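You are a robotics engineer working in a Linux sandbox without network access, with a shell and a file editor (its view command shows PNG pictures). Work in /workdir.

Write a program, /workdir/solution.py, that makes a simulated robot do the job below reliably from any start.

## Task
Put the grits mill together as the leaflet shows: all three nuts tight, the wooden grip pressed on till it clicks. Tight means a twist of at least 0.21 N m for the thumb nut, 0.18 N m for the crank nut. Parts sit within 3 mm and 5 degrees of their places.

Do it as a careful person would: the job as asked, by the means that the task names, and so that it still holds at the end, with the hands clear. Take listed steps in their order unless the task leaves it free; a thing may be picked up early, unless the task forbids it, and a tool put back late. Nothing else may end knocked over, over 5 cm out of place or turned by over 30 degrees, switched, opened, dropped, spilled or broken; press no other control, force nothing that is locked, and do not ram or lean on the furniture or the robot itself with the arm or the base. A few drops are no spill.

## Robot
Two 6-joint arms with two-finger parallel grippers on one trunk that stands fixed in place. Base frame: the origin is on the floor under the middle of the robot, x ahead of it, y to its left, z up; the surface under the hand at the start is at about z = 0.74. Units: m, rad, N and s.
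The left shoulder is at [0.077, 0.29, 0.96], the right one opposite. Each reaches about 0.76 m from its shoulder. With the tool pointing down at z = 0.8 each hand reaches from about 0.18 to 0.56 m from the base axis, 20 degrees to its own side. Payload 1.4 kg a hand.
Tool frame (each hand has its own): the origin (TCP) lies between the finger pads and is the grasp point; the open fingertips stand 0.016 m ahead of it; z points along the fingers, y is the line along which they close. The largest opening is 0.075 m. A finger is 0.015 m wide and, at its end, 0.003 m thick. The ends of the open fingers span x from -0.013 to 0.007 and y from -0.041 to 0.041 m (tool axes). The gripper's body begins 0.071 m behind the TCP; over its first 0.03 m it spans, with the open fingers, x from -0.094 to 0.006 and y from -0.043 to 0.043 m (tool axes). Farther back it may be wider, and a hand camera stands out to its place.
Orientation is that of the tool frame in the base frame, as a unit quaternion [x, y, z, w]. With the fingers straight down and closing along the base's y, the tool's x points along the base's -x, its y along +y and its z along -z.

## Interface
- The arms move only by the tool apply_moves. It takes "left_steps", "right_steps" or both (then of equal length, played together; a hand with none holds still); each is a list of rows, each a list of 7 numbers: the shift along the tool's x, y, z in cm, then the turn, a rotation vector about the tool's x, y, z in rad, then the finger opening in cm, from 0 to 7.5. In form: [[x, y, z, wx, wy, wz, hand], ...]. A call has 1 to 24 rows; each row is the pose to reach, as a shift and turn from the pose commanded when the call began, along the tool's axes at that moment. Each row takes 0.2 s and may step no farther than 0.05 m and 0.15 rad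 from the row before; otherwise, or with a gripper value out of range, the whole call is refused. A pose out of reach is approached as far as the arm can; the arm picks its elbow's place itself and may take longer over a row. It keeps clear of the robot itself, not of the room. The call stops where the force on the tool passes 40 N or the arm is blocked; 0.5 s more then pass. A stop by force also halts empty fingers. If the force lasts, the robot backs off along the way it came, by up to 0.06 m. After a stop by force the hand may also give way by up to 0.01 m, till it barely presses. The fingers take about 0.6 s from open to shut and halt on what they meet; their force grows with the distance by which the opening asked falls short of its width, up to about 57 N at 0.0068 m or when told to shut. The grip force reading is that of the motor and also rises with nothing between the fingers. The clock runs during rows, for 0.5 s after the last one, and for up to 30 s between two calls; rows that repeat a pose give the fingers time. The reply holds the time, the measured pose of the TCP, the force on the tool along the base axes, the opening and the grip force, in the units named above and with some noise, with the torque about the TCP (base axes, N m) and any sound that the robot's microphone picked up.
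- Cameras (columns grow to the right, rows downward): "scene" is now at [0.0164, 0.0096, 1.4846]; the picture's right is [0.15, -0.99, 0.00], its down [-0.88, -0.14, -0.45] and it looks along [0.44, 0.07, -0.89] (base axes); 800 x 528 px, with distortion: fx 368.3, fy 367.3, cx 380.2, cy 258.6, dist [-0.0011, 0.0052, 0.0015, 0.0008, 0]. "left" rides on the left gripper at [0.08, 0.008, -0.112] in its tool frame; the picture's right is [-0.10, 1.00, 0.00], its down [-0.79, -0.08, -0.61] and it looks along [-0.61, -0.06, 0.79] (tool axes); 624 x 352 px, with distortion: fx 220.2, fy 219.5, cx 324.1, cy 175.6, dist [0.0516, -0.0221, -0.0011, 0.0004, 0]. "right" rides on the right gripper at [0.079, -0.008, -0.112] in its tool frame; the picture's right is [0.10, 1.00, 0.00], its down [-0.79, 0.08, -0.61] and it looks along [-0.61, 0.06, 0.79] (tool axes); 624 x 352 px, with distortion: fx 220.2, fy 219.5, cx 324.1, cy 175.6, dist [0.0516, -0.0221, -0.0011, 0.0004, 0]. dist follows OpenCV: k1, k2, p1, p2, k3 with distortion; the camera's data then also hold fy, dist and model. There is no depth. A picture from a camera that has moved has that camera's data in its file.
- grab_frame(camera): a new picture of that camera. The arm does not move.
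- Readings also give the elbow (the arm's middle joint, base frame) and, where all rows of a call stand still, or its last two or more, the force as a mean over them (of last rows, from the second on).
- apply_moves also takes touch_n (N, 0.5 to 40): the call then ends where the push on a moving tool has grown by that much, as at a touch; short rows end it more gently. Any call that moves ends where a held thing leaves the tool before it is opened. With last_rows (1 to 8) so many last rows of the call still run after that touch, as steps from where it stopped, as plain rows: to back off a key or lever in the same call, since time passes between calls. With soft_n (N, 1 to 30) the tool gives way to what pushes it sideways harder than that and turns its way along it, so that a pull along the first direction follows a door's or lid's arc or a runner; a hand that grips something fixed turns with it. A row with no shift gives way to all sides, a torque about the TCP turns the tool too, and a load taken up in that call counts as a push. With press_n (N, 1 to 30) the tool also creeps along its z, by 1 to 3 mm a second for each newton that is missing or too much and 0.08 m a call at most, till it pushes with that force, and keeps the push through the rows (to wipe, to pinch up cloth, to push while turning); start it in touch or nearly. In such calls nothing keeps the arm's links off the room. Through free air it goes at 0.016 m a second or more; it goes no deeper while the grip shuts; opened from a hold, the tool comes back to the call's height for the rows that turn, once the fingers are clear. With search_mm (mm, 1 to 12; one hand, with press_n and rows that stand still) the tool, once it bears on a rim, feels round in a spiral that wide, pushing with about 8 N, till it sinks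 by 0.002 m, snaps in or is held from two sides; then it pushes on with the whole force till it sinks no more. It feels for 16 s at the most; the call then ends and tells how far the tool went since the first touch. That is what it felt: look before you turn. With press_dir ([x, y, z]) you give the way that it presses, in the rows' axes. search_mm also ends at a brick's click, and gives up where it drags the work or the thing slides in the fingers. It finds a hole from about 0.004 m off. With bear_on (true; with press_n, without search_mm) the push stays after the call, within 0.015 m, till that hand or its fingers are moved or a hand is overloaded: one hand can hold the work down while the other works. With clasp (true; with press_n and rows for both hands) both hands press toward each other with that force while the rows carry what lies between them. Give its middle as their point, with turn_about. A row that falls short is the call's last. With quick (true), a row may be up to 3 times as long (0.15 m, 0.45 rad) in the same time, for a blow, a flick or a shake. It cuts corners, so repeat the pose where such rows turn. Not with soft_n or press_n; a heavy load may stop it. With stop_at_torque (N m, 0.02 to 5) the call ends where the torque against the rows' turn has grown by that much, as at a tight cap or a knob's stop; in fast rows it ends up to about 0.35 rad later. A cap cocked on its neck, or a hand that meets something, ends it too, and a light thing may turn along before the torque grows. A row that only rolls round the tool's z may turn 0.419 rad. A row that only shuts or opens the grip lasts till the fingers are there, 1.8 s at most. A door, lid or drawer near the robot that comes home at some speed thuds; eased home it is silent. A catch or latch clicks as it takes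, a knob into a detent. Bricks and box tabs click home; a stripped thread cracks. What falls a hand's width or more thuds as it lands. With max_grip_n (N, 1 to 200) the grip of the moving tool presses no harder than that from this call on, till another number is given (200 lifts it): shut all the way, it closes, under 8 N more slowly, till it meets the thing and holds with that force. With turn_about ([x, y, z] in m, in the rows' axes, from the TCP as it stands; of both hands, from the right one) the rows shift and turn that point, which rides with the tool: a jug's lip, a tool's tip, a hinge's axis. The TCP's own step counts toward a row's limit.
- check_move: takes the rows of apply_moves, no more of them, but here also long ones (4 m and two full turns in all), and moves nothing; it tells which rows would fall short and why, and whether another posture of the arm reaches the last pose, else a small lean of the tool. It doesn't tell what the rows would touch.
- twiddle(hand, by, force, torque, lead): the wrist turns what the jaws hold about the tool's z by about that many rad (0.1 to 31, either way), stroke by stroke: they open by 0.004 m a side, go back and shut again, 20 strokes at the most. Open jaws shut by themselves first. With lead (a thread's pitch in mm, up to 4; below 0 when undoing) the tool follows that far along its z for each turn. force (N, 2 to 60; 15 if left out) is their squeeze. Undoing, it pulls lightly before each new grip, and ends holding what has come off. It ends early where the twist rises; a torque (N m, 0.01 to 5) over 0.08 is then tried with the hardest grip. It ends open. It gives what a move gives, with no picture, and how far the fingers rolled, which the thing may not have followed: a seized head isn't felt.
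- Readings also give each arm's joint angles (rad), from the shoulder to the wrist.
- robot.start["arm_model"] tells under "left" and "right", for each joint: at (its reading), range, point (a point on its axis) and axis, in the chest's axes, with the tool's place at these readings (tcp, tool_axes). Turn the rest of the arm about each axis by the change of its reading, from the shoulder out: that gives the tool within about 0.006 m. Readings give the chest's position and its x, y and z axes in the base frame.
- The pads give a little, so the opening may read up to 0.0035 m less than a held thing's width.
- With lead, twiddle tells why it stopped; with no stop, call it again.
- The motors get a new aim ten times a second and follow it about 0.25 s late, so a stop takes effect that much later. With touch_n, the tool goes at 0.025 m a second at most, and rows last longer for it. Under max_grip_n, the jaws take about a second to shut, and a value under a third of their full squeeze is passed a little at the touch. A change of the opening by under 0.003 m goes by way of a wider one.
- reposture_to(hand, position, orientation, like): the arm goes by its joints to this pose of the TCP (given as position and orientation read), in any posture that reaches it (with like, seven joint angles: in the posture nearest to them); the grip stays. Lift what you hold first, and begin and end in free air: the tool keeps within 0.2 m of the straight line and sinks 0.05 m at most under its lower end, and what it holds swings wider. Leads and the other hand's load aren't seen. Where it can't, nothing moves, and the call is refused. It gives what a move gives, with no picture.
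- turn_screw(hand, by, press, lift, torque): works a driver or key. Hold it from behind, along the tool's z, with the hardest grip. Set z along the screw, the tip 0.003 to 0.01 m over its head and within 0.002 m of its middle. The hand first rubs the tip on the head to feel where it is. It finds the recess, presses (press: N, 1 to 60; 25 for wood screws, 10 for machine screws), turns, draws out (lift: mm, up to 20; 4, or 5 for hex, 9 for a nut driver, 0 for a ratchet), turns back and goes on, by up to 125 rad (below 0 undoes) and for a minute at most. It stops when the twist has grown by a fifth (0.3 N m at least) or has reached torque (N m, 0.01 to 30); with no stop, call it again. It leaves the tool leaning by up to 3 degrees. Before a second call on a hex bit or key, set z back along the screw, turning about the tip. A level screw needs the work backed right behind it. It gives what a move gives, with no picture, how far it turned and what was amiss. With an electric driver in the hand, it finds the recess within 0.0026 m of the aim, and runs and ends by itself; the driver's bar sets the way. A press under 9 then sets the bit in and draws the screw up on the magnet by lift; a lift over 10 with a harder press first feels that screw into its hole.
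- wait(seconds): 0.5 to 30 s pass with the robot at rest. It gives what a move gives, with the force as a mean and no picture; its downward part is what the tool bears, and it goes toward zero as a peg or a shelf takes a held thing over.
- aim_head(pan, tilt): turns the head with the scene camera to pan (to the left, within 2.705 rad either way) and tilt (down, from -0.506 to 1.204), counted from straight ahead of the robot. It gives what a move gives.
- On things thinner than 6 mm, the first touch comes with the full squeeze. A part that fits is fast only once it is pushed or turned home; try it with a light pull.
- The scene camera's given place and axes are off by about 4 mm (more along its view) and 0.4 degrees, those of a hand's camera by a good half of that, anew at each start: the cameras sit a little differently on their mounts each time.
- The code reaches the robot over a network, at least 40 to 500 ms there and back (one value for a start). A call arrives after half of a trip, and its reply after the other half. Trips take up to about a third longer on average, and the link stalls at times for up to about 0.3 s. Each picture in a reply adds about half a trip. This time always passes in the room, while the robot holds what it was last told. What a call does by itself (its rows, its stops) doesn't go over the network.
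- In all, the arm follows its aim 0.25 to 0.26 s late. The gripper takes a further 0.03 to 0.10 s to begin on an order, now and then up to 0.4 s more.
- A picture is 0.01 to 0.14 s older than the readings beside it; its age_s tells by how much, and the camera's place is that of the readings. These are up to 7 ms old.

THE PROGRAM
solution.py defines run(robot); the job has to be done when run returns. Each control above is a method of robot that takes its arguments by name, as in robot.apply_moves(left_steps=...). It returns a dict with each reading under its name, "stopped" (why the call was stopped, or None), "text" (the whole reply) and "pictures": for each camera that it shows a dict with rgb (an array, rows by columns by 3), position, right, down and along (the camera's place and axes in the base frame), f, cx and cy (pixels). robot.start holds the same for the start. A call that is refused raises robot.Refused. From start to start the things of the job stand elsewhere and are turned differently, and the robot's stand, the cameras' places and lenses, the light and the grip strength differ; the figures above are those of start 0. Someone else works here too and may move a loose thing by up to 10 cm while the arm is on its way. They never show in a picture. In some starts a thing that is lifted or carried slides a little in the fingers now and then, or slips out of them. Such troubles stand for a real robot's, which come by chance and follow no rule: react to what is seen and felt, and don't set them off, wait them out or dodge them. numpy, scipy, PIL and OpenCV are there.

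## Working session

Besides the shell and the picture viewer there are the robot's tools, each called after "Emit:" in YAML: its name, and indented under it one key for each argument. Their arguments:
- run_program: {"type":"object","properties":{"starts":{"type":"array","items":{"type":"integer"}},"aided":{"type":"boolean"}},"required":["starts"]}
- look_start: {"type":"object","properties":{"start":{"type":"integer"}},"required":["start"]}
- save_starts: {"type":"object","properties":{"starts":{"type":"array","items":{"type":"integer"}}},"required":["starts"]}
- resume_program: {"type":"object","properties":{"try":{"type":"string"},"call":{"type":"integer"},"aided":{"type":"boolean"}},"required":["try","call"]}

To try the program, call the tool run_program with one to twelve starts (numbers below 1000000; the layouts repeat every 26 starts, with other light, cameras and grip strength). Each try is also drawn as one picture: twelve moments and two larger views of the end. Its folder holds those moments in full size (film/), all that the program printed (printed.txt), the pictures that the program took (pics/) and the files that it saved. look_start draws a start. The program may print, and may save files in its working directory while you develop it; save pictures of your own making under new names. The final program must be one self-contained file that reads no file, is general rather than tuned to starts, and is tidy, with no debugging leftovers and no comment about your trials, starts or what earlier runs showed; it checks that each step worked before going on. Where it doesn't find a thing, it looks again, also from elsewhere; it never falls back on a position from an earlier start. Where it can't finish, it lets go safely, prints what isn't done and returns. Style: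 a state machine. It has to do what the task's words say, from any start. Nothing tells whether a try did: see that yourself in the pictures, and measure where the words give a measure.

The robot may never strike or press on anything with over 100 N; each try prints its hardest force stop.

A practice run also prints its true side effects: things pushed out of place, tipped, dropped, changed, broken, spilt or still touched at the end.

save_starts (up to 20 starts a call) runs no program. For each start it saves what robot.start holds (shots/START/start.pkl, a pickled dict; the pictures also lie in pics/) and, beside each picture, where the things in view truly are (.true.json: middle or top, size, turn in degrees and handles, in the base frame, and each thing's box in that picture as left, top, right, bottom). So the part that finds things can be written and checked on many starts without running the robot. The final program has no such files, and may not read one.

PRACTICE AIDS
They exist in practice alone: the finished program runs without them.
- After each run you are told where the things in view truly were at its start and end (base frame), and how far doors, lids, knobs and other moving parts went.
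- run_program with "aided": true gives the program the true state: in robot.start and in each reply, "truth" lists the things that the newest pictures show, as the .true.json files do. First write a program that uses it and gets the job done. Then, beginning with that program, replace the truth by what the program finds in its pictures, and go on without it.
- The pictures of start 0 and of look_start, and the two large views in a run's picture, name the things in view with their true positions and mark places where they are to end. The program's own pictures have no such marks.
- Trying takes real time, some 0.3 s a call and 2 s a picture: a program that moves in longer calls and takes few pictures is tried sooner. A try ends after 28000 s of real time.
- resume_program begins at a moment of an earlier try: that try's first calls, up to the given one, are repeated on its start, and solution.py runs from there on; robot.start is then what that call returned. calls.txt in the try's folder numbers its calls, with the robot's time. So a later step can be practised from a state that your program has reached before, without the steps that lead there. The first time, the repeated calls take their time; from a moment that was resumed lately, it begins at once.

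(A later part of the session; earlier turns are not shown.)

```bash
cd /workdir; ls -la . dev runs; cat solution.py
```

```text
.:
total 48
drwxr-xr-x  9 agent agent 4096 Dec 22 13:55 .
drwxr-xr-x 22 root  root  4096 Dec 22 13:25 ..
drwxr-xr-x  2 agent agent 4096 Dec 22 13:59 dev
drwxr-xr-x  2 agent agent 4096 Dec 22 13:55 p
drwxr-xr-x  2 agent agent 4096 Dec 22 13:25 pics
drwxr-xr-x 12 agent agent 4096 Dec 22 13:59 runs
drwxr-xr-x 31 agent agent 4096 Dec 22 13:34 shots
-rw-r--r--  1 agent agent 5938 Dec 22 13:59 solution.py
drwxr-xr-x  3 agent agent 4096 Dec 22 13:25 start0
drwxr-xr-x  2 agent agent 4096 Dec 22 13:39 v

dev:
total 100
drwxr-xr-x 2 agent agent 4096 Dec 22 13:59 .
drwxr-xr-x 9 agent agent 4096 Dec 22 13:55 ..
-rw-r--r-- 1 agent agent 4538 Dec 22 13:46 ba.py
-rw-r--r-- 1 agent agent 2515 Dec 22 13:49 dims.json
-rw-r--r-- 1 agent agent  361 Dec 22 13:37 dump.py
-rw-r--r-- 1 agent agent 4074 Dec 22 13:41 geo.py
-rw-r--r-- 1 agent agent 1764 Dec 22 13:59 kin.py
-rw-r--r-- 1 agent agent 1848 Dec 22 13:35 lib0.py
-rw-r--r-- 1 agent agent 4425 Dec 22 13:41 lib1.py
-rw-r--r-- 1 agent agent  821 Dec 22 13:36 mont.py
-rw-r--r-- 1 agent agent  822 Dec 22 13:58 plot.py
-rw-r--r-- 1 agent agent  442 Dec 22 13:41 t1.py
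-rw-r--r-- 1 agent agent 1348 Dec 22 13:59 t10.py
-rw-r--r-- 1 agent agent  252 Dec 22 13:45 t2.py
-rw-r--r-- 1 agent agent 1297 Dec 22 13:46 t3.py
-rw-r--r-- 1 agent agent 2288 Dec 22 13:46 t4.py
-rw-r--r-- 1 agent agent  365 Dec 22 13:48 t5.py
-rw-r--r-- 1 agent agent  861 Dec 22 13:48 t6.py
-rw-r--r-- 1 agent agent 1141 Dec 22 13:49 t7.py
-rw-r--r-- 1 agent agent 1324 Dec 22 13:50 t8.py
-rw-r--r-- 1 agent agent  871 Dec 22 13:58 t9.py
-rw-r--r-- 1 agent agent 7251 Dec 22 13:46 vis.py

runs:
total 48
drwxr-xr-x 12 agent agent 4096 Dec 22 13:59 .
drwxr-xr-x  9 agent agent 4096 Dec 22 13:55 ..
drwxr-xr-x  4 agent agent 4096 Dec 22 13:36 003_start0
drwxr-xr-x  4 agent agent 4096 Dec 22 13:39 004_start0
drwxr-xr-x  4 agent agent 4096 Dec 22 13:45 005_start0
drwxr-xr-x  4 agent agent 4096 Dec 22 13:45 005_start22
drwxr-xr-x  4 agent agent 4096 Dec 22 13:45 005_start25
drwxr-xr-x  4 agent agent 4096 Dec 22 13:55 006_start0
drwxr-xr-x  4 agent agent 4096 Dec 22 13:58 007_start11
drwxr-xr-x  4 agent agent 4096 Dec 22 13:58 007_start17
drwxr-xr-x  4 agent agent 4096 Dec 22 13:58 007_start19
drwxr-xr-x  4 agent agent 4096 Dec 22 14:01 008_start19
import numpy as np
from scipy.spatial.transform import Rotation as Rot
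SIDE={'left':1.0,'right':-1.0}
UPPER,FORE,BEND,DROP,HAND,CRANKED=0.264,0.25224,0.24017,0.074,0.1664,0.044
QMIN=np.array([-2.583,-1.535,0.035,-1.535,0.035,-2.059]); QMAX=np.array([3.019,2.059,3.054,1.535,3.106,2.059])
def rx(a): c,s=np.cos(a),np.sin(a); return np.array([[1,0,0],[0,c,-s],[0,s,c]])
def ry(a): c,s=np.cos(a),np.sin(a); return np.array([[c,0,s],[0,1,0],[-s,0,c]])
def rz(a): c,s=np.cos(a),np.sin(a); return np.array([[c,-s,0],[s,c,0],[0,0,1]])
def mk(R=None,p=(0,0,0)):
    T=np.eye(4); T[:3,3]=p
    if R is not None: T[:3,:3]=R
    return T
def fk(h,q):
    s=SIDE[h]
    T=mk(rz(-s*q[0]),(0.06,0.3*s,0.96))@mk(ry(q[1]),(0.02,0,0))@mk(ry(q[2]),(0,0,UPPER))@mk(ry(q[3]),(-0.06,0,0.245))
    return T@mk(rx(-s*(q[4]-np.pi/2)),(0,0,DROP))@mk(rz(-s*q[5]))@mk(None,(CRANKED,0,HAND))
def ik(h,T):
    s=SIDE[h]; W=T[:3,:3]@[-CRANKED,0,-HAND]+T[:3,3]-[0.06,0.3*s,0.96]
    az=np.arctan2(W[1],W[0]); R=rz(-az)@T[:3,:3]
    pitch=np.arctan2(R[0,2],R[2,2])%(2*np.pi); lean=-np.arcsin(np.clip(R[1,2],-1,1)); roll=np.arctan2(R[1,0],R[1,1])
    r=np.hypot(W[0],W[1])-0.02-DROP*np.sin(pitch); z=W[2]-DROP*np.cos(pitch)
    c=(r*r+z*z-UPPER**2-FORE**2)/(2*UPPER*FORE)
    if abs(c)>1: return None
    e=np.arccos(c); q2=np.arctan2(r,z)-np.arctan2(FORE*np.sin(e),UPPER+FORE*c); q3=e+BEND
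    return np.array([-s*az,q2,q3,pitch-q2-q3,np.pi/2-s*lean,-s*roll])
def margin(h,T):
    q=ik(h,T)
    if q is None: return -1.
    return min((q-QMIN).min(),(QMAX-q).min(),(q[2]-BEND-0.15)/2)
import time, pickle
np.set_printoptions(suppress=True, linewidth=200)
def joints(r,h): return np.delete(r[h+'_joint angles'],2)
def pose(r, h):
    return mk(fk(h,joints(r,h))[:3,:3], r[h+'_position'])
def down(p, yaw=0., pitch=0., roll=0.): return mk(rz(yaw)@ry(np.pi-pitch)@rx(roll),p)
def rv(R): return Rot.from_matrix(R[:3,:3]).as_rotvec()
def ex(v): return Rot.from_rotvec(v).as_matrix()
LOG=[]
class Arm:
    def __init__(s, robot, h):
        s.robot=robot; s.h=h; s.cmd=pose(robot.start,h); s.w=7.5; s.r=robot.start
    def go(s, T, w=None, v=0.03, om=0.12, hold=1, tag='', **kw):
        if margin(s.h,T)<0.01: print('UNREACH',tag,T[:3,3],ik(s.h,T)); return None
        if w is not None: s.w=w
        while True:
            D=np.linalg.inv(s.cmd)@T; a=rv(D); t=D[:3,3]
            n=int(max(1,np.ceil(np.linalg.norm(t)/v),np.ceil(np.linalg.norm(a)/om)))
            m=min(n,24-hold)
            rows=[[*(t*100*i/n),*(a*i/n),s.w] for i in range(1,m+1)]
            if m==n: rows+= [rows[-1]]*hold
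            r=s.robot.apply_moves(**{s.h+'_steps':[[float(x) for x in b] for b in rows]},**kw)
            s.cmd=s.cmd@mk(ex(a*m/n),t*m/n); s.r=r
            if m==n or r['stopped']: break
        s.show(tag)
        return r
    def show(s,tag=''):
        r=s.r; P=pose(r,s.h)
        LOG.append(dict(kind='move',h=s.h,tag=tag,cmd=s.cmd.copy(),r={k:v for k,v in r.items() if k!='pictures'}))
        print(s.h[0],tag,'t',r['t'],'cmd',s.cmd[:3,3].round(4),'err',((P[:3,3]-s.cmd[:3,3])*1000).round(1),np.degrees(rv(P[:3,:3]@s.cmd[:3,:3].T)).round(1),'F',r[s.h+'_wrist_force'],r[s.h+'_torque'],'g',r[s.h+'_grip_width'],r[s.h+'_grip_force'],r['stopped'] or '')
    def by(s,d,**kw):
        T=s.cmd.copy(); T[:3,3]+=d; return s.go(T,**kw)
    def pic(s,tag='',c=None):
        c=c or s.h; r=s.robot.grab_frame(camera=c)
        LOG.append(dict(kind='pic',h=c,tag=tag,pic=r['pictures'][c],truth=r.get('truth'),r={k:v for k,v in s.r.items() if k!='pictures'}))
        return r
def lookat(h, target, dist, yaw, pitch, a=(-0.35,0.93)):
    T=down([0,0,0],yaw,pitch); s=SIDE[h]
    c=np.array([0.08,0.008*s,-0.112]); a=np.array([a[0],-0.04*s,a[1]])
    T[:3,3]=np.array(target)-T[:3,:3]@(c+a*dist); return T
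def truth(r,n): return [t for t in r['truth'] if t['name']==n]
def run(robot):
    try: main(robot)
    finally: pickle.dump(LOG,open('log.pkl','wb'))
def can(A,T):
    if margin(A.h,T)<0.03: return False
    D=np.linalg.inv(A.cmd)@T; a=rv(D); t=D[:3,3]
    if min(margin(A.h,A.cmd@mk(ex(a*i/8),t*i/8)) for i in range(9))<0.02: return False
    r=A.robot.check_move(**{A.h+'_steps':[[float(x) for x in [*(t*100*i/8),*(a*i/8),A.w]] for i in range(1,9)]})
    LOG.append(dict(kind='check',h=A.h,T=T,text=r['text'],keys=list(r.keys())))
    return 'short' not in r['text']
import builtins
def print(*a):
    with open('out.txt','a') as f: builtins.print(*a,file=f)
def main(robot):
    L=Arm(robot,'left'); R=Arm(robot,'right'); AR=[L,R]
    tr={t['name']:t for t in robot.start['truth'][::-1]}
    def tt(r,n): print('   truth',[(t['centre'],t['yaw'],t['tilt']) for t in truth(r,n)])
    b=tr['grits mill base']
    R.go(down([0.3,-0.4,0.95]))
    for x in (0.26,0.24,0.22,0.2,0.18):
        for yaw,pit in ((0,0),(0,0.2),(0,-0.4),(1.57,0),(1.0,0)):
            T=down([x,-0.1,0.76],yaw,pit); U=down([0.3,-0.1,0.8],yaw,pit); rows=[]
            for V in (U,T): D=np.linalg.inv(R.cmd)@V; rows.append([float(x) for x in [*(D[:3,3]*100),*rv(D),4]])
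            print(x,yaw,pit,round(margin('right',T),2),robot.check_move(right_steps=rows)['text'][:170].replace('\n',' '))
    c=np.array(b['centre']); u=rz(np.radians(b['yaw']))[:,0]*0.078; p=c+u*np.sign(u[1]); p[2]=0.785; yaw=np.arctan2(p[1]-0.3,p[0]-0.06)
    L.go(down([0.36,0.2,0.95],0,0.3)); L.go(down(p+[0,0,0.1],yaw,0.8),w=5); L.go(down(p,yaw,0.8)); L.go(L.cmd,w=0,tag='shut'); L.pic('post')
    for i in range(7): L.by([-0.022,0.004,0],v=0.005); tt(L.r,'grits mill base')
    L.pic('post'); L.go(pose(L.r,'left')); L.go(L.cmd,w=5); L.by([0,0,0.12])
    T=down([0.36,0.25,0.95],0,0.3)
    r=robot.reposture_to(hand='left',position=T[:3,3].tolist(),orientation=Rot.from_matrix(T[:3,:3]).as_quat().tolist()); L.r=r; L.cmd=T; L.show('repost'); L.by([0.03,0,0]); L.by([-0.03,0,0])
    R.go(down([0.45,-0.33,0.8],0,0.18),w=0); R.go(down([0.45,-0.33,0.765],0,0.18))
    for i in range(7): R.by([0,0,-0.008])
    R.by([0,0,0.15])
```

```bash
cd /workdir/dev; cat kin.py lib1.py vis.py
```

```text
import numpy as np
from scipy.spatial.transform import Rotation as Rot
SIDE={'left':1.0,'right':-1.0}
UPPER,FORE,BEND,DROP,HAND,CRANKED=0.264,0.25224,0.24017,0.074,0.1664,0.044
QMIN=np.array([-2.583,-1.535,0.035,-1.535,0.035,-2.059]); QMAX=np.array([3.019,2.059,3.054,1.535,3.106,2.059])
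def rx(a): c,s=np.cos(a),np.sin(a); return np.array([[1,0,0],[0,c,-s],[0,s,c]])
def ry(a): c,s=np.cos(a),np.sin(a); return np.array([[c,0,s],[0,1,0],[-s,0,c]])
def rz(a): c,s=np.cos(a),np.sin(a); return np.array([[c,-s,0],[s,c,0],[0,0,1]])
def mk(R=None,p=(0,0,0)):
    T=np.eye(4); T[:3,3]=p
    if R is not None: T[:3,:3]=R
    return T
def fk(h,q):
    s=SIDE[h]
    T=mk(rz(-s*q[0]),(0.06,0.3*s,0.96))@mk(ry(q[1]),(0.02,0,0))@mk(ry(q[2]),(0,0,UPPER))@mk(ry(q[3]),(-0.06,0,0.245))
    return T@mk(rx(-s*(q[4]-np.pi/2)),(0,0,DROP))@mk(rz(-s*q[5]))@mk(None,(CRANKED,0,HAND))
def ik(h,T):
    s=SIDE[h]; W=T[:3,:3]@[-CRANKED,0,-HAND]+T[:3,3]-[0.06,0.3*s,0.96]
    az=np.arctan2(W[1],W[0]); R=rz(-az)@T[:3,:3]
    pitch=np.arctan2(R[0,2],R[2,2])%(2*np.pi); lean=-np.arcsin(np.clip(R[1,2],-1,1)); roll=np.arctan2(R[1,0],R[1,1])
    r=np.hypot(W[0],W[1])-0.02-DROP*np.sin(pitch); z=W[2]-DROP*np.cos(pitch)
    c=(r*r+z*z-UPPER**2-FORE**2)/(2*UPPER*FORE)
    if abs(c)>1: return None
    e=np.arccos(c); q2=np.arctan2(r,z)-np.arctan2(FORE*np.sin(e),UPPER+FORE*c); q3=e+BEND
    return np.array([-s*az,q2,q3,pitch-q2-q3,np.pi/2-s*lean,-s*roll])
def margin(h,T):
    q=ik(h,T)
    if q is None: return -1.
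    return min((q-QMIN).min(),(QMAX-q).min(),(q[2]-BEND-0.15)/2)
def jacobian(h,q):
    T=fk(h,q); o=[]
    for j in range(6):
        U=fk(h,q+1e-5*np.eye(6)[j]); o.append(np.r_[U[:3,3]-T[:3,3],Rot.from_matrix(U[:3,:3]@T[:3,:3].T).as_rotvec()]/1e-5)
    return np.array(o).T
import numpy as np
from scipy.spatial.transform import Rotation as Rot
SIDE={'left':1.0,'right':-1.0}
UPPER,FORE,BEND,DROP,HAND,CRANKED=0.264,0.25224,0.24017,0.074,0.1664,0.044
QMIN=np.array([-2.583,-1.535,0.035,-1.535,0.035,-2.059]); QMAX=np.array([3.019,2.059,3.054,1.535,3.106,2.059])
def rx(a): c,s=np.cos(a),np.sin(a); return np.array([[1,0,0],[0,c,-s],[0,s,c]])
def ry(a): c,s=np.cos(a),np.sin(a); return np.array([[c,0,s],[0,1,0],[-s,0,c]])
def rz(a): c,s=np.cos(a),np.sin(a); return np.array([[c,-s,0],[s,c,0],[0,0,1]])
def mk(R=None,p=(0,0,0)):
    T=np.eye(4); T[:3,3]=p
    if R is not None: T[:3,:3]=R
    return T
def fk(h,q):
    s=SIDE[h]
    T=mk(rz(-s*q[0]),(0.06,0.3*s,0.96))@mk(ry(q[1]),(0.02,0,0))@mk(ry(q[2]),(0,0,UPPER))@mk(ry(q[3]),(-0.06,0,0.245))
    return T@mk(rx(-s*(q[4]-np.pi/2)),(0,0,DROP))@mk(rz(-s*q[5]))@mk(None,(CRANKED,0,HAND))
def ik(h,T):
    s=SIDE[h]; W=T[:3,:3]@[-CRANKED,0,-HAND]+T[:3,3]-[0.06,0.3*s,0.96]
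    az=np.arctan2(W[1],W[0]); R=rz(-az)@T[:3,:3]
    pitch=np.arctan2(R[0,2],R[2,2])%(2*np.pi); lean=-np.arcsin(np.clip(R[1,2],-1,1)); roll=np.arctan2(R[1,0],R[1,1])
    r=np.hypot(W[0],W[1])-0.02-DROP*np.sin(pitch); z=W[2]-DROP*np.cos(pitch)
    c=(r*r+z*z-UPPER**2-FORE**2)/(2*UPPER*FORE)
    if abs(c)>1: return None
    e=np.arccos(c); q2=np.arctan2(r,z)-np.arctan2(FORE*np.sin(e),UPPER+FORE*c); q3=e+BEND
    return np.array([-s*az,q2,q3,pitch-q2-q3,np.pi/2-s*lean,-s*roll])
def margin(h,T):
    q=ik(h,T)
    if q is None: return -1.
    return min((q-QMIN).min(),(QMAX-q).min(),(q[2]-BEND-0.15)/2)
import time, pickle
np.set_printoptions(suppress=True, linewidth=200)
def joints(r,h): return np.delete(r[h+'_joint angles'],2)
def pose(r, h):
    return mk(fk(h,joints(r,h))[:3,:3], r[h+'_position'])
def down(p, yaw=0., pitch=0., roll=0.): return mk(rz(yaw)@ry(np.pi-pitch)@rx(roll),p)
def rv(R): return Rot.from_matrix(R[:3,:3]).as_rotvec()
def ex(v): return Rot.from_rotvec(v).as_matrix()
LOG=[]
class Arm:
    def __init__(s, robot, h):
        s.robot=robot; s.h=h; s.cmd=pose(robot.start,h); s.w=7.5; s.r=robot.start
    def go(s, T, w=None, v=0.03, om=0.12, hold=1, tag='', **kw):
        if margin(s.h,T)<0.01: print('UNREACH',tag,T[:3,3],ik(s.h,T)); return None
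        if w is not None: s.w=w
        while True:
            D=np.linalg.inv(s.cmd)@T; a=rv(D); t=D[:3,3]
            n=int(max(1,np.ceil(np.linalg.norm(t)/v),np.ceil(np.linalg.norm(a)/om)))
            m=min(n,24-hold)
            rows=[[*(t*100*i/n),*(a*i/n),s.w] for i in range(1,m+1)]
            if m==n: rows+= [rows[-1]]*hold
            r=s.robot.apply_moves(**{s.h+'_steps':[[float(x) for x in b] for b in rows]},**kw)
            s.cmd=s.cmd@mk(ex(a*m/n),t*m/n); s.r=r
            if m==n or r['stopped']: break
        s.show(tag)
        return r
    def show(s,tag=''):
        r=s.r; P=pose(r,s.h)
        LOG.append(dict(kind='move',h=s.h,tag=tag,cmd=s.cmd.copy(),r={k:v for k,v in r.items() if k!='pictures'}))
        print(s.h[0],tag,'t',r['t'],'cmd',s.cmd[:3,3].round(4),'err',((P[:3,3]-s.cmd[:3,3])*1000).round(1),np.degrees(rv(P[:3,:3]@s.cmd[:3,:3].T)).round(1),'F',r[s.h+'_wrist_force'],r[s.h+'_torque'],'g',r[s.h+'_grip_width'],r[s.h+'_grip_force'],r['stopped'] or '')
    def by(s,d,**kw):
        T=s.cmd.copy(); T[:3,3]+=d; return s.go(T,**kw)
    def pic(s,tag='',c=None):
        c=c or s.h; r=s.robot.grab_frame(camera=c)
        LOG.append(dict(kind='pic',h=c,tag=tag,pic=r['pictures'][c],truth=r.get('truth'),r={k:v for k,v in s.r.items() if k!='pictures'}))
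        return r
def lookat(h, target, dist, yaw, pitch, a=(-0.35,0.93)):
    T=down([0,0,0],yaw,pitch); s=SIDE[h]
    c=np.array([0.08,0.008*s,-0.112]); a=np.array([a[0],-0.04*s,a[1]])
    T[:3,3]=np.array(target)-T[:3,:3]@(c+a*dist); return T
def truth(r,n): return [t for t in r['truth'] if t['name']==n]
def run(robot):
    try: main(robot)
    finally: pickle.dump(LOG,open('log.pkl','wb'))
def can(A,T):
    if margin(A.h,T)<0.03: return False
    D=np.linalg.inv(A.cmd)@T; a=rv(D); t=D[:3,3]
    if min(margin(A.h,A.cmd@mk(ex(a*i/8),t*i/8)) for i in range(9))<0.02: return False
    r=A.robot.check_move(**{A.h+'_steps':[[float(x) for x in [*(t*100*i/8),*(a*i/8),A.w]] for i in range(1,9)]})
    LOG.append(dict(kind='check',h=A.h,T=T,text=r['text'],keys=list(r.keys())))
    return 'short' not in r['text']
import builtins
def print(*a):
    with open('out.txt','a') as f: builtins.print(*a,file=f)
import cv2
from kin import *
inv=np.linalg.inv
def rv(R): return Rot.from_matrix(R[:3,:3]).as_rotvec()
def ex(v): return Rot.from_rotvec(v).as_matrix()
def app(T,p): return np.asarray(p)@T[:3,:3].T+T[:3,3]
def unit(v): return v/np.maximum(np.linalg.norm(v,axis=-1,keepdims=True),1e-12)
def circle(r,z,n=48,x=0):
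    a=np.arange(n)*2*np.pi/n
    return np.c_[x+r*np.cos(a),r*np.sin(a),np.full(n,z)]
def hexagon(flats,z,n=48,turn=0.):
    a=np.arange(n)*2*np.pi/n
    return circle(flats/2/np.cos((a-turn)%(np.pi/3)-np.pi/6),z,n)
def slab(x0,x1,half,r,z,n=5):
    out=[]
    for k,(x,y) in enumerate([(x1-r,half-r),(x0+r,half-r),(x0+r,r-half),(x1-r,r-half)]):
        a=(k+np.linspace(0,1,n))*np.pi/2
        out.append(np.c_[x+r*np.cos(a),y+r*np.sin(a),np.full(n,z)])
    return np.vstack(out)
def lathe(profile,n=48,x=0): return [circle(max(r,0.01),z,n,x) for r,z in profile]
class Shape:
    """lofts: (material, rings); rings run up the outside and down the inside, closed."""
    def __init__(s,lofts,counts=None):
        Q,QM,A,B,N1,N2,M,K=[],[],[],[],[],[],[],[]
        for k,(m,rings) in enumerate(lofts):
            v=np.array(rings)/1000; up=np.roll(v,-1,0); nx=np.roll(v,-1,1); far=np.roll(up,-1,1)
            n=unit(np.cross(far-v,up-nx)*1e6)
            Q.append(np.stack([v,nx,far,up],2).reshape(-1,4,3)); QM+=[m]*len(Q[-1])
            for a,b,n2 in ((v,nx,np.roll(n,1,0)),(up,v,np.roll(n,1,1))):
                A.append(a.reshape(-1,3)); B.append(b.reshape(-1,3)); N1.append(n.reshape(-1,3)); N2.append(n2.reshape(-1,3)); M+=[m]*len(A[-1]); K+=[k]*len(A[-1])
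        s.quads=np.vstack(Q); s.qmat=np.array(QM); s.qn=unit(np.cross(s.quads[:,2]-s.quads[:,0],s.quads[:,3]-s.quads[:,1])*1e6)
        A,B,N1,N2=map(np.vstack,(A,B,N1,N2)); ln=np.linalg.norm(B-A,axis=1); t=unit(B-A)
        bend=np.arctan2((np.cross(N1,N2)*t).sum(1),(N1*N2).sum(1))
        s.counts=np.where((ln>1e-4)&((bend>0.01)|(bend<-0.5)),np.ceil(ln/0.002),0).astype(int) if counts is None else counts
        i=np.repeat(np.arange(len(A)),s.counts); f=(np.arange(len(i))-np.repeat(np.cumsum(s.counts)-s.counts,s.counts)+0.5)/s.counts[i]
        s.p=A[i]+(B-A)[i]*f[:,None]; s.t=(B-A)[i]/s.counts[i,None]; s.n1=N1[i]; s.n2=N2[i]; s.bend=bend[i]; s.mat=np.array(M)[i]; s.loft=np.array(K)[i]
class View:
    def __init__(s,pic):
        s.K=np.array([[pic['f'],0,pic['cx']],[0,pic['fy'],pic['cy']],[0,0,1]]); s.dist=np.array(pic['dist'],float)
        u,_,vt=np.linalg.svd(np.c_[pic['right'],pic['down'],pic['along']])
        s.T=mk(u@vt,pic['position']); s.T0=s.T.copy()
        s.rgb=pic['rgb']; s.h,s.w=s.rgb.shape[:2]
        s.img=cv2.GaussianBlur(np.log(s.rgb.astype(np.float32)+25),(0,0),0.5)
        s.lin=cv2.GaussianBlur(s.rgb.astype(np.float32),(0,0),0.5)
        s.mask=np.zeros((s.h,s.w),np.uint8)
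    def px(s,P):
        z=np.maximum(P[...,2],1e-3); x=np.clip(P[...,0]/z,-9,9); y=np.clip(P[...,1]/z,-9,9); r=np.minimum(x*x+y*y,3.0); k1,k2,p1,p2,_=s.dist
        g=1+k1*r+k2*r*r
        return np.stack([s.K[0,0]*(x*g+2*p1*x*y+p2*(r+2*x*x))+s.K[0,2],s.K[1,1]*(y*g+p1*(r+2*y*y)+2*p2*x*y)+s.K[1,2]],-1)
    def ray(s,uv):
        xy=cv2.undistortPoints(np.array(uv,float).reshape(-1,1,2),s.K,s.dist).reshape(-1,2)
        return np.c_[xy,np.ones(len(xy))]@s.T[:3,:3].T
    def on(s,uv,z):
        d=s.ray(uv); return s.T[:3,3]+d*((z-s.T[2,3])/d[:,2:])
def edges(view,items,gap=2.5):
    """items: (shape, pose in camera). returns per item indices of visible samples, contour flag, outward sign"""
    quads=[];normals=[]
    for sh,T in items:
        q=app(T,sh.quads); n=sh.qn@T[:3,:3].T; ok=((n*q[:,0]).sum(1)<0)&(q[:,:,2].min(1)>0.005); quads.append(q[ok]); normals.append(n[ok])
    q=np.vstack(quads); qn=np.vstack(normals); qd=(qn*q[:,0]).sum(1); q2=(q[:,:,:2]/q[:,:,2:]).astype(np.float32); lo=q2.min(1); hi=q2.max(1)
    out=[]
    for sh,T in items:
        d=sh.p-inv(T)[:3,3]; f1=(d*sh.n1).sum(1)<0; f2=(d*sh.n2).sum(1)<0
        contour=(f1!=f2)&(sh.bend>0); i=np.flatnonzero(contour|(f1&f2&(np.abs(sh.bend)>0.5)))
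        P=app(T,sh.p[i]); uv=view.px(P); ln=np.linalg.norm(view.px(P+sh.t[i]@T[:3,:3].T)-uv,axis=1)
        ok=(np.diff(np.floor(np.cumsum(ln)/gap),prepend=0)>0)&(P[:,2]>0.02)&(uv.min(1)>3)&(uv[:,0]<view.w-4)&(uv[:,1]<view.h-4)
        ok[ok]=view.mask[uv[ok,1].round().astype(int),uv[ok,0].round().astype(int)]==0
        i=i[ok]; P=P[ok]; nb=unit(sh.n1[i]+sh.n2[i])@T[:3,:3].T; P=P+nb*0.0002; P=P-unit(P)*0.0012; p=(P[:,:2]/P[:,2:]).astype(np.float32)
        a,b=np.nonzero((p[:,None,0]>=lo[:,0])&(p[:,None,0]<=hi[:,0])&(p[:,None,1]>=lo[:,1])&(p[:,None,1]<=hi[:,1]))
        e=q2[b]-p[a,None]; e2=np.roll(e,-1,1)
        hit=((e[:,:,0]*e2[:,:,1]-e[:,:,1]*e2[:,:,0])<=0).all(1)&((qn[b]*P[a]).sum(1)<qd[b]-1e-5)
        ok=np.ones(len(i),bool); ok[a[hit]]=False
        out.append((i[ok],contour[i[ok]]))
    return out
def frame(view,sh,T,i):
    P=app(T,sh.p[i]); uv=view.px(P); t=unit(view.px(P+sh.t[i]@T[:3,:3].T*0.01)-uv); n=np.c_[t[:,1],-t[:,0]]
    o=view.px(P+(sh.n1[i]+sh.n2[i])@T[:3,:3].T*1e-5)-uv
    return P,uv,n*np.where((o*n).sum(1)<0,-1,1)[:,None]
def peaks(view,uv,n,reach,keep=5):
    s=np.arange(-reach-1,reach+1.01,0.5); t=np.c_[-n[:,1],n[:,0]]; prof=0
    for o in (-1.2,0,1.2):
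        xy=(uv[:,None]+n[:,None]*s[None,:,None]+t[:,None]*o).astype(np.float32)
        prof=prof+cv2.remap(view.lin,xy[...,0],xy[...,1],cv2.INTER_CUBIC,borderMode=cv2.BORDER_REPLICATE)/3
    g=np.linalg.norm(prof[:,2:]-prof[:,:-2],axis=2); lum=prof[:,2:-2].mean(2); s=s[2:-2]
    a,b,c=g[:,:-2],g[:,1:-1],g[:,2:]
    pos=s+0.25*(a-c)/np.minimum(a-2*b+c,-1e-6); e=np.where((b>=a)&(b>c),b/(lum+25),0)
    k=np.argsort(-e,1)[:,:keep]; e=np.take_along_axis(e,k,1)
    return np.where(e>0,np.take_along_axis(pos,k,1),0), e*e/(e*e+0.08**2)
def jac(view,P,n):
    """d(n.uv)/dP"""
    uv=view.px(P); return np.stack([((view.px(P+1e-6*e)-uv)*n).sum(1)/1e-6 for e in np.eye(3)],1)
def draw(view,items,scale=3,crop=None,cols=None):
    im=cv2.resize(view.rgb[:,:,::-1],None,fx=scale,fy=scale,interpolation=cv2.INTER_CUBIC)
    im=(255*(im/255.)**0.75).astype(np.uint8); al=[]
    for k,((sh,T),(i,c)) in enumerate(zip(items,edges(view,items))):
        uv=view.px(app(T,sh.p[i])); al.append(uv)
        for (u,v),cc in zip((uv+0.5)*scale-0.5,c): cv2.circle(im,(int(round(u*4)),int(round(v*4))),3,(0,255,0) if cc else (255,255,0),-1,cv2.LINE_AA,2)
    if crop is not None:
        uv=al[crop] if isinstance(crop,int) else np.vstack([al[c] for c in crop])
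        if len(uv):
            lo=np.maximum((uv.min(0)-12)*scale,0).astype(int); hi=((uv.max(0)+12)*scale).astype(int); im=im[lo[1]:hi[1],lo[0]:hi[0]]
    return im
def sheet(ims,cols,size,path='/workdir/v/a.png',labels=None,rot=True):
    W,H=size; out=np.zeros((H*((len(ims)+cols-1)//cols),W*cols,3),np.uint8)
    for k,im in enumerate(ims):
        f=min(W/im.shape[1],H/im.shape[0]); im=cv2.resize(im,(int(im.shape[1]*f),int(im.shape[0]*f)),interpolation=cv2.INTER_AREA if f<1 else cv2.INTER_CUBIC)
        if rot: im=im[::-1,::-1].copy()
        if labels: cv2.putText(im,str(labels[k]),(3,14),0,0.5,(0,0,0),3); cv2.putText(im,str(labels[k]),(3,14),0,0.5,(0,255,255),1)
        out[k//cols*H:k//cols*H+im.shape[0],k%cols*W:k%cols*W+im.shape[1]]=im
    cv2.imwrite(path,out)
```

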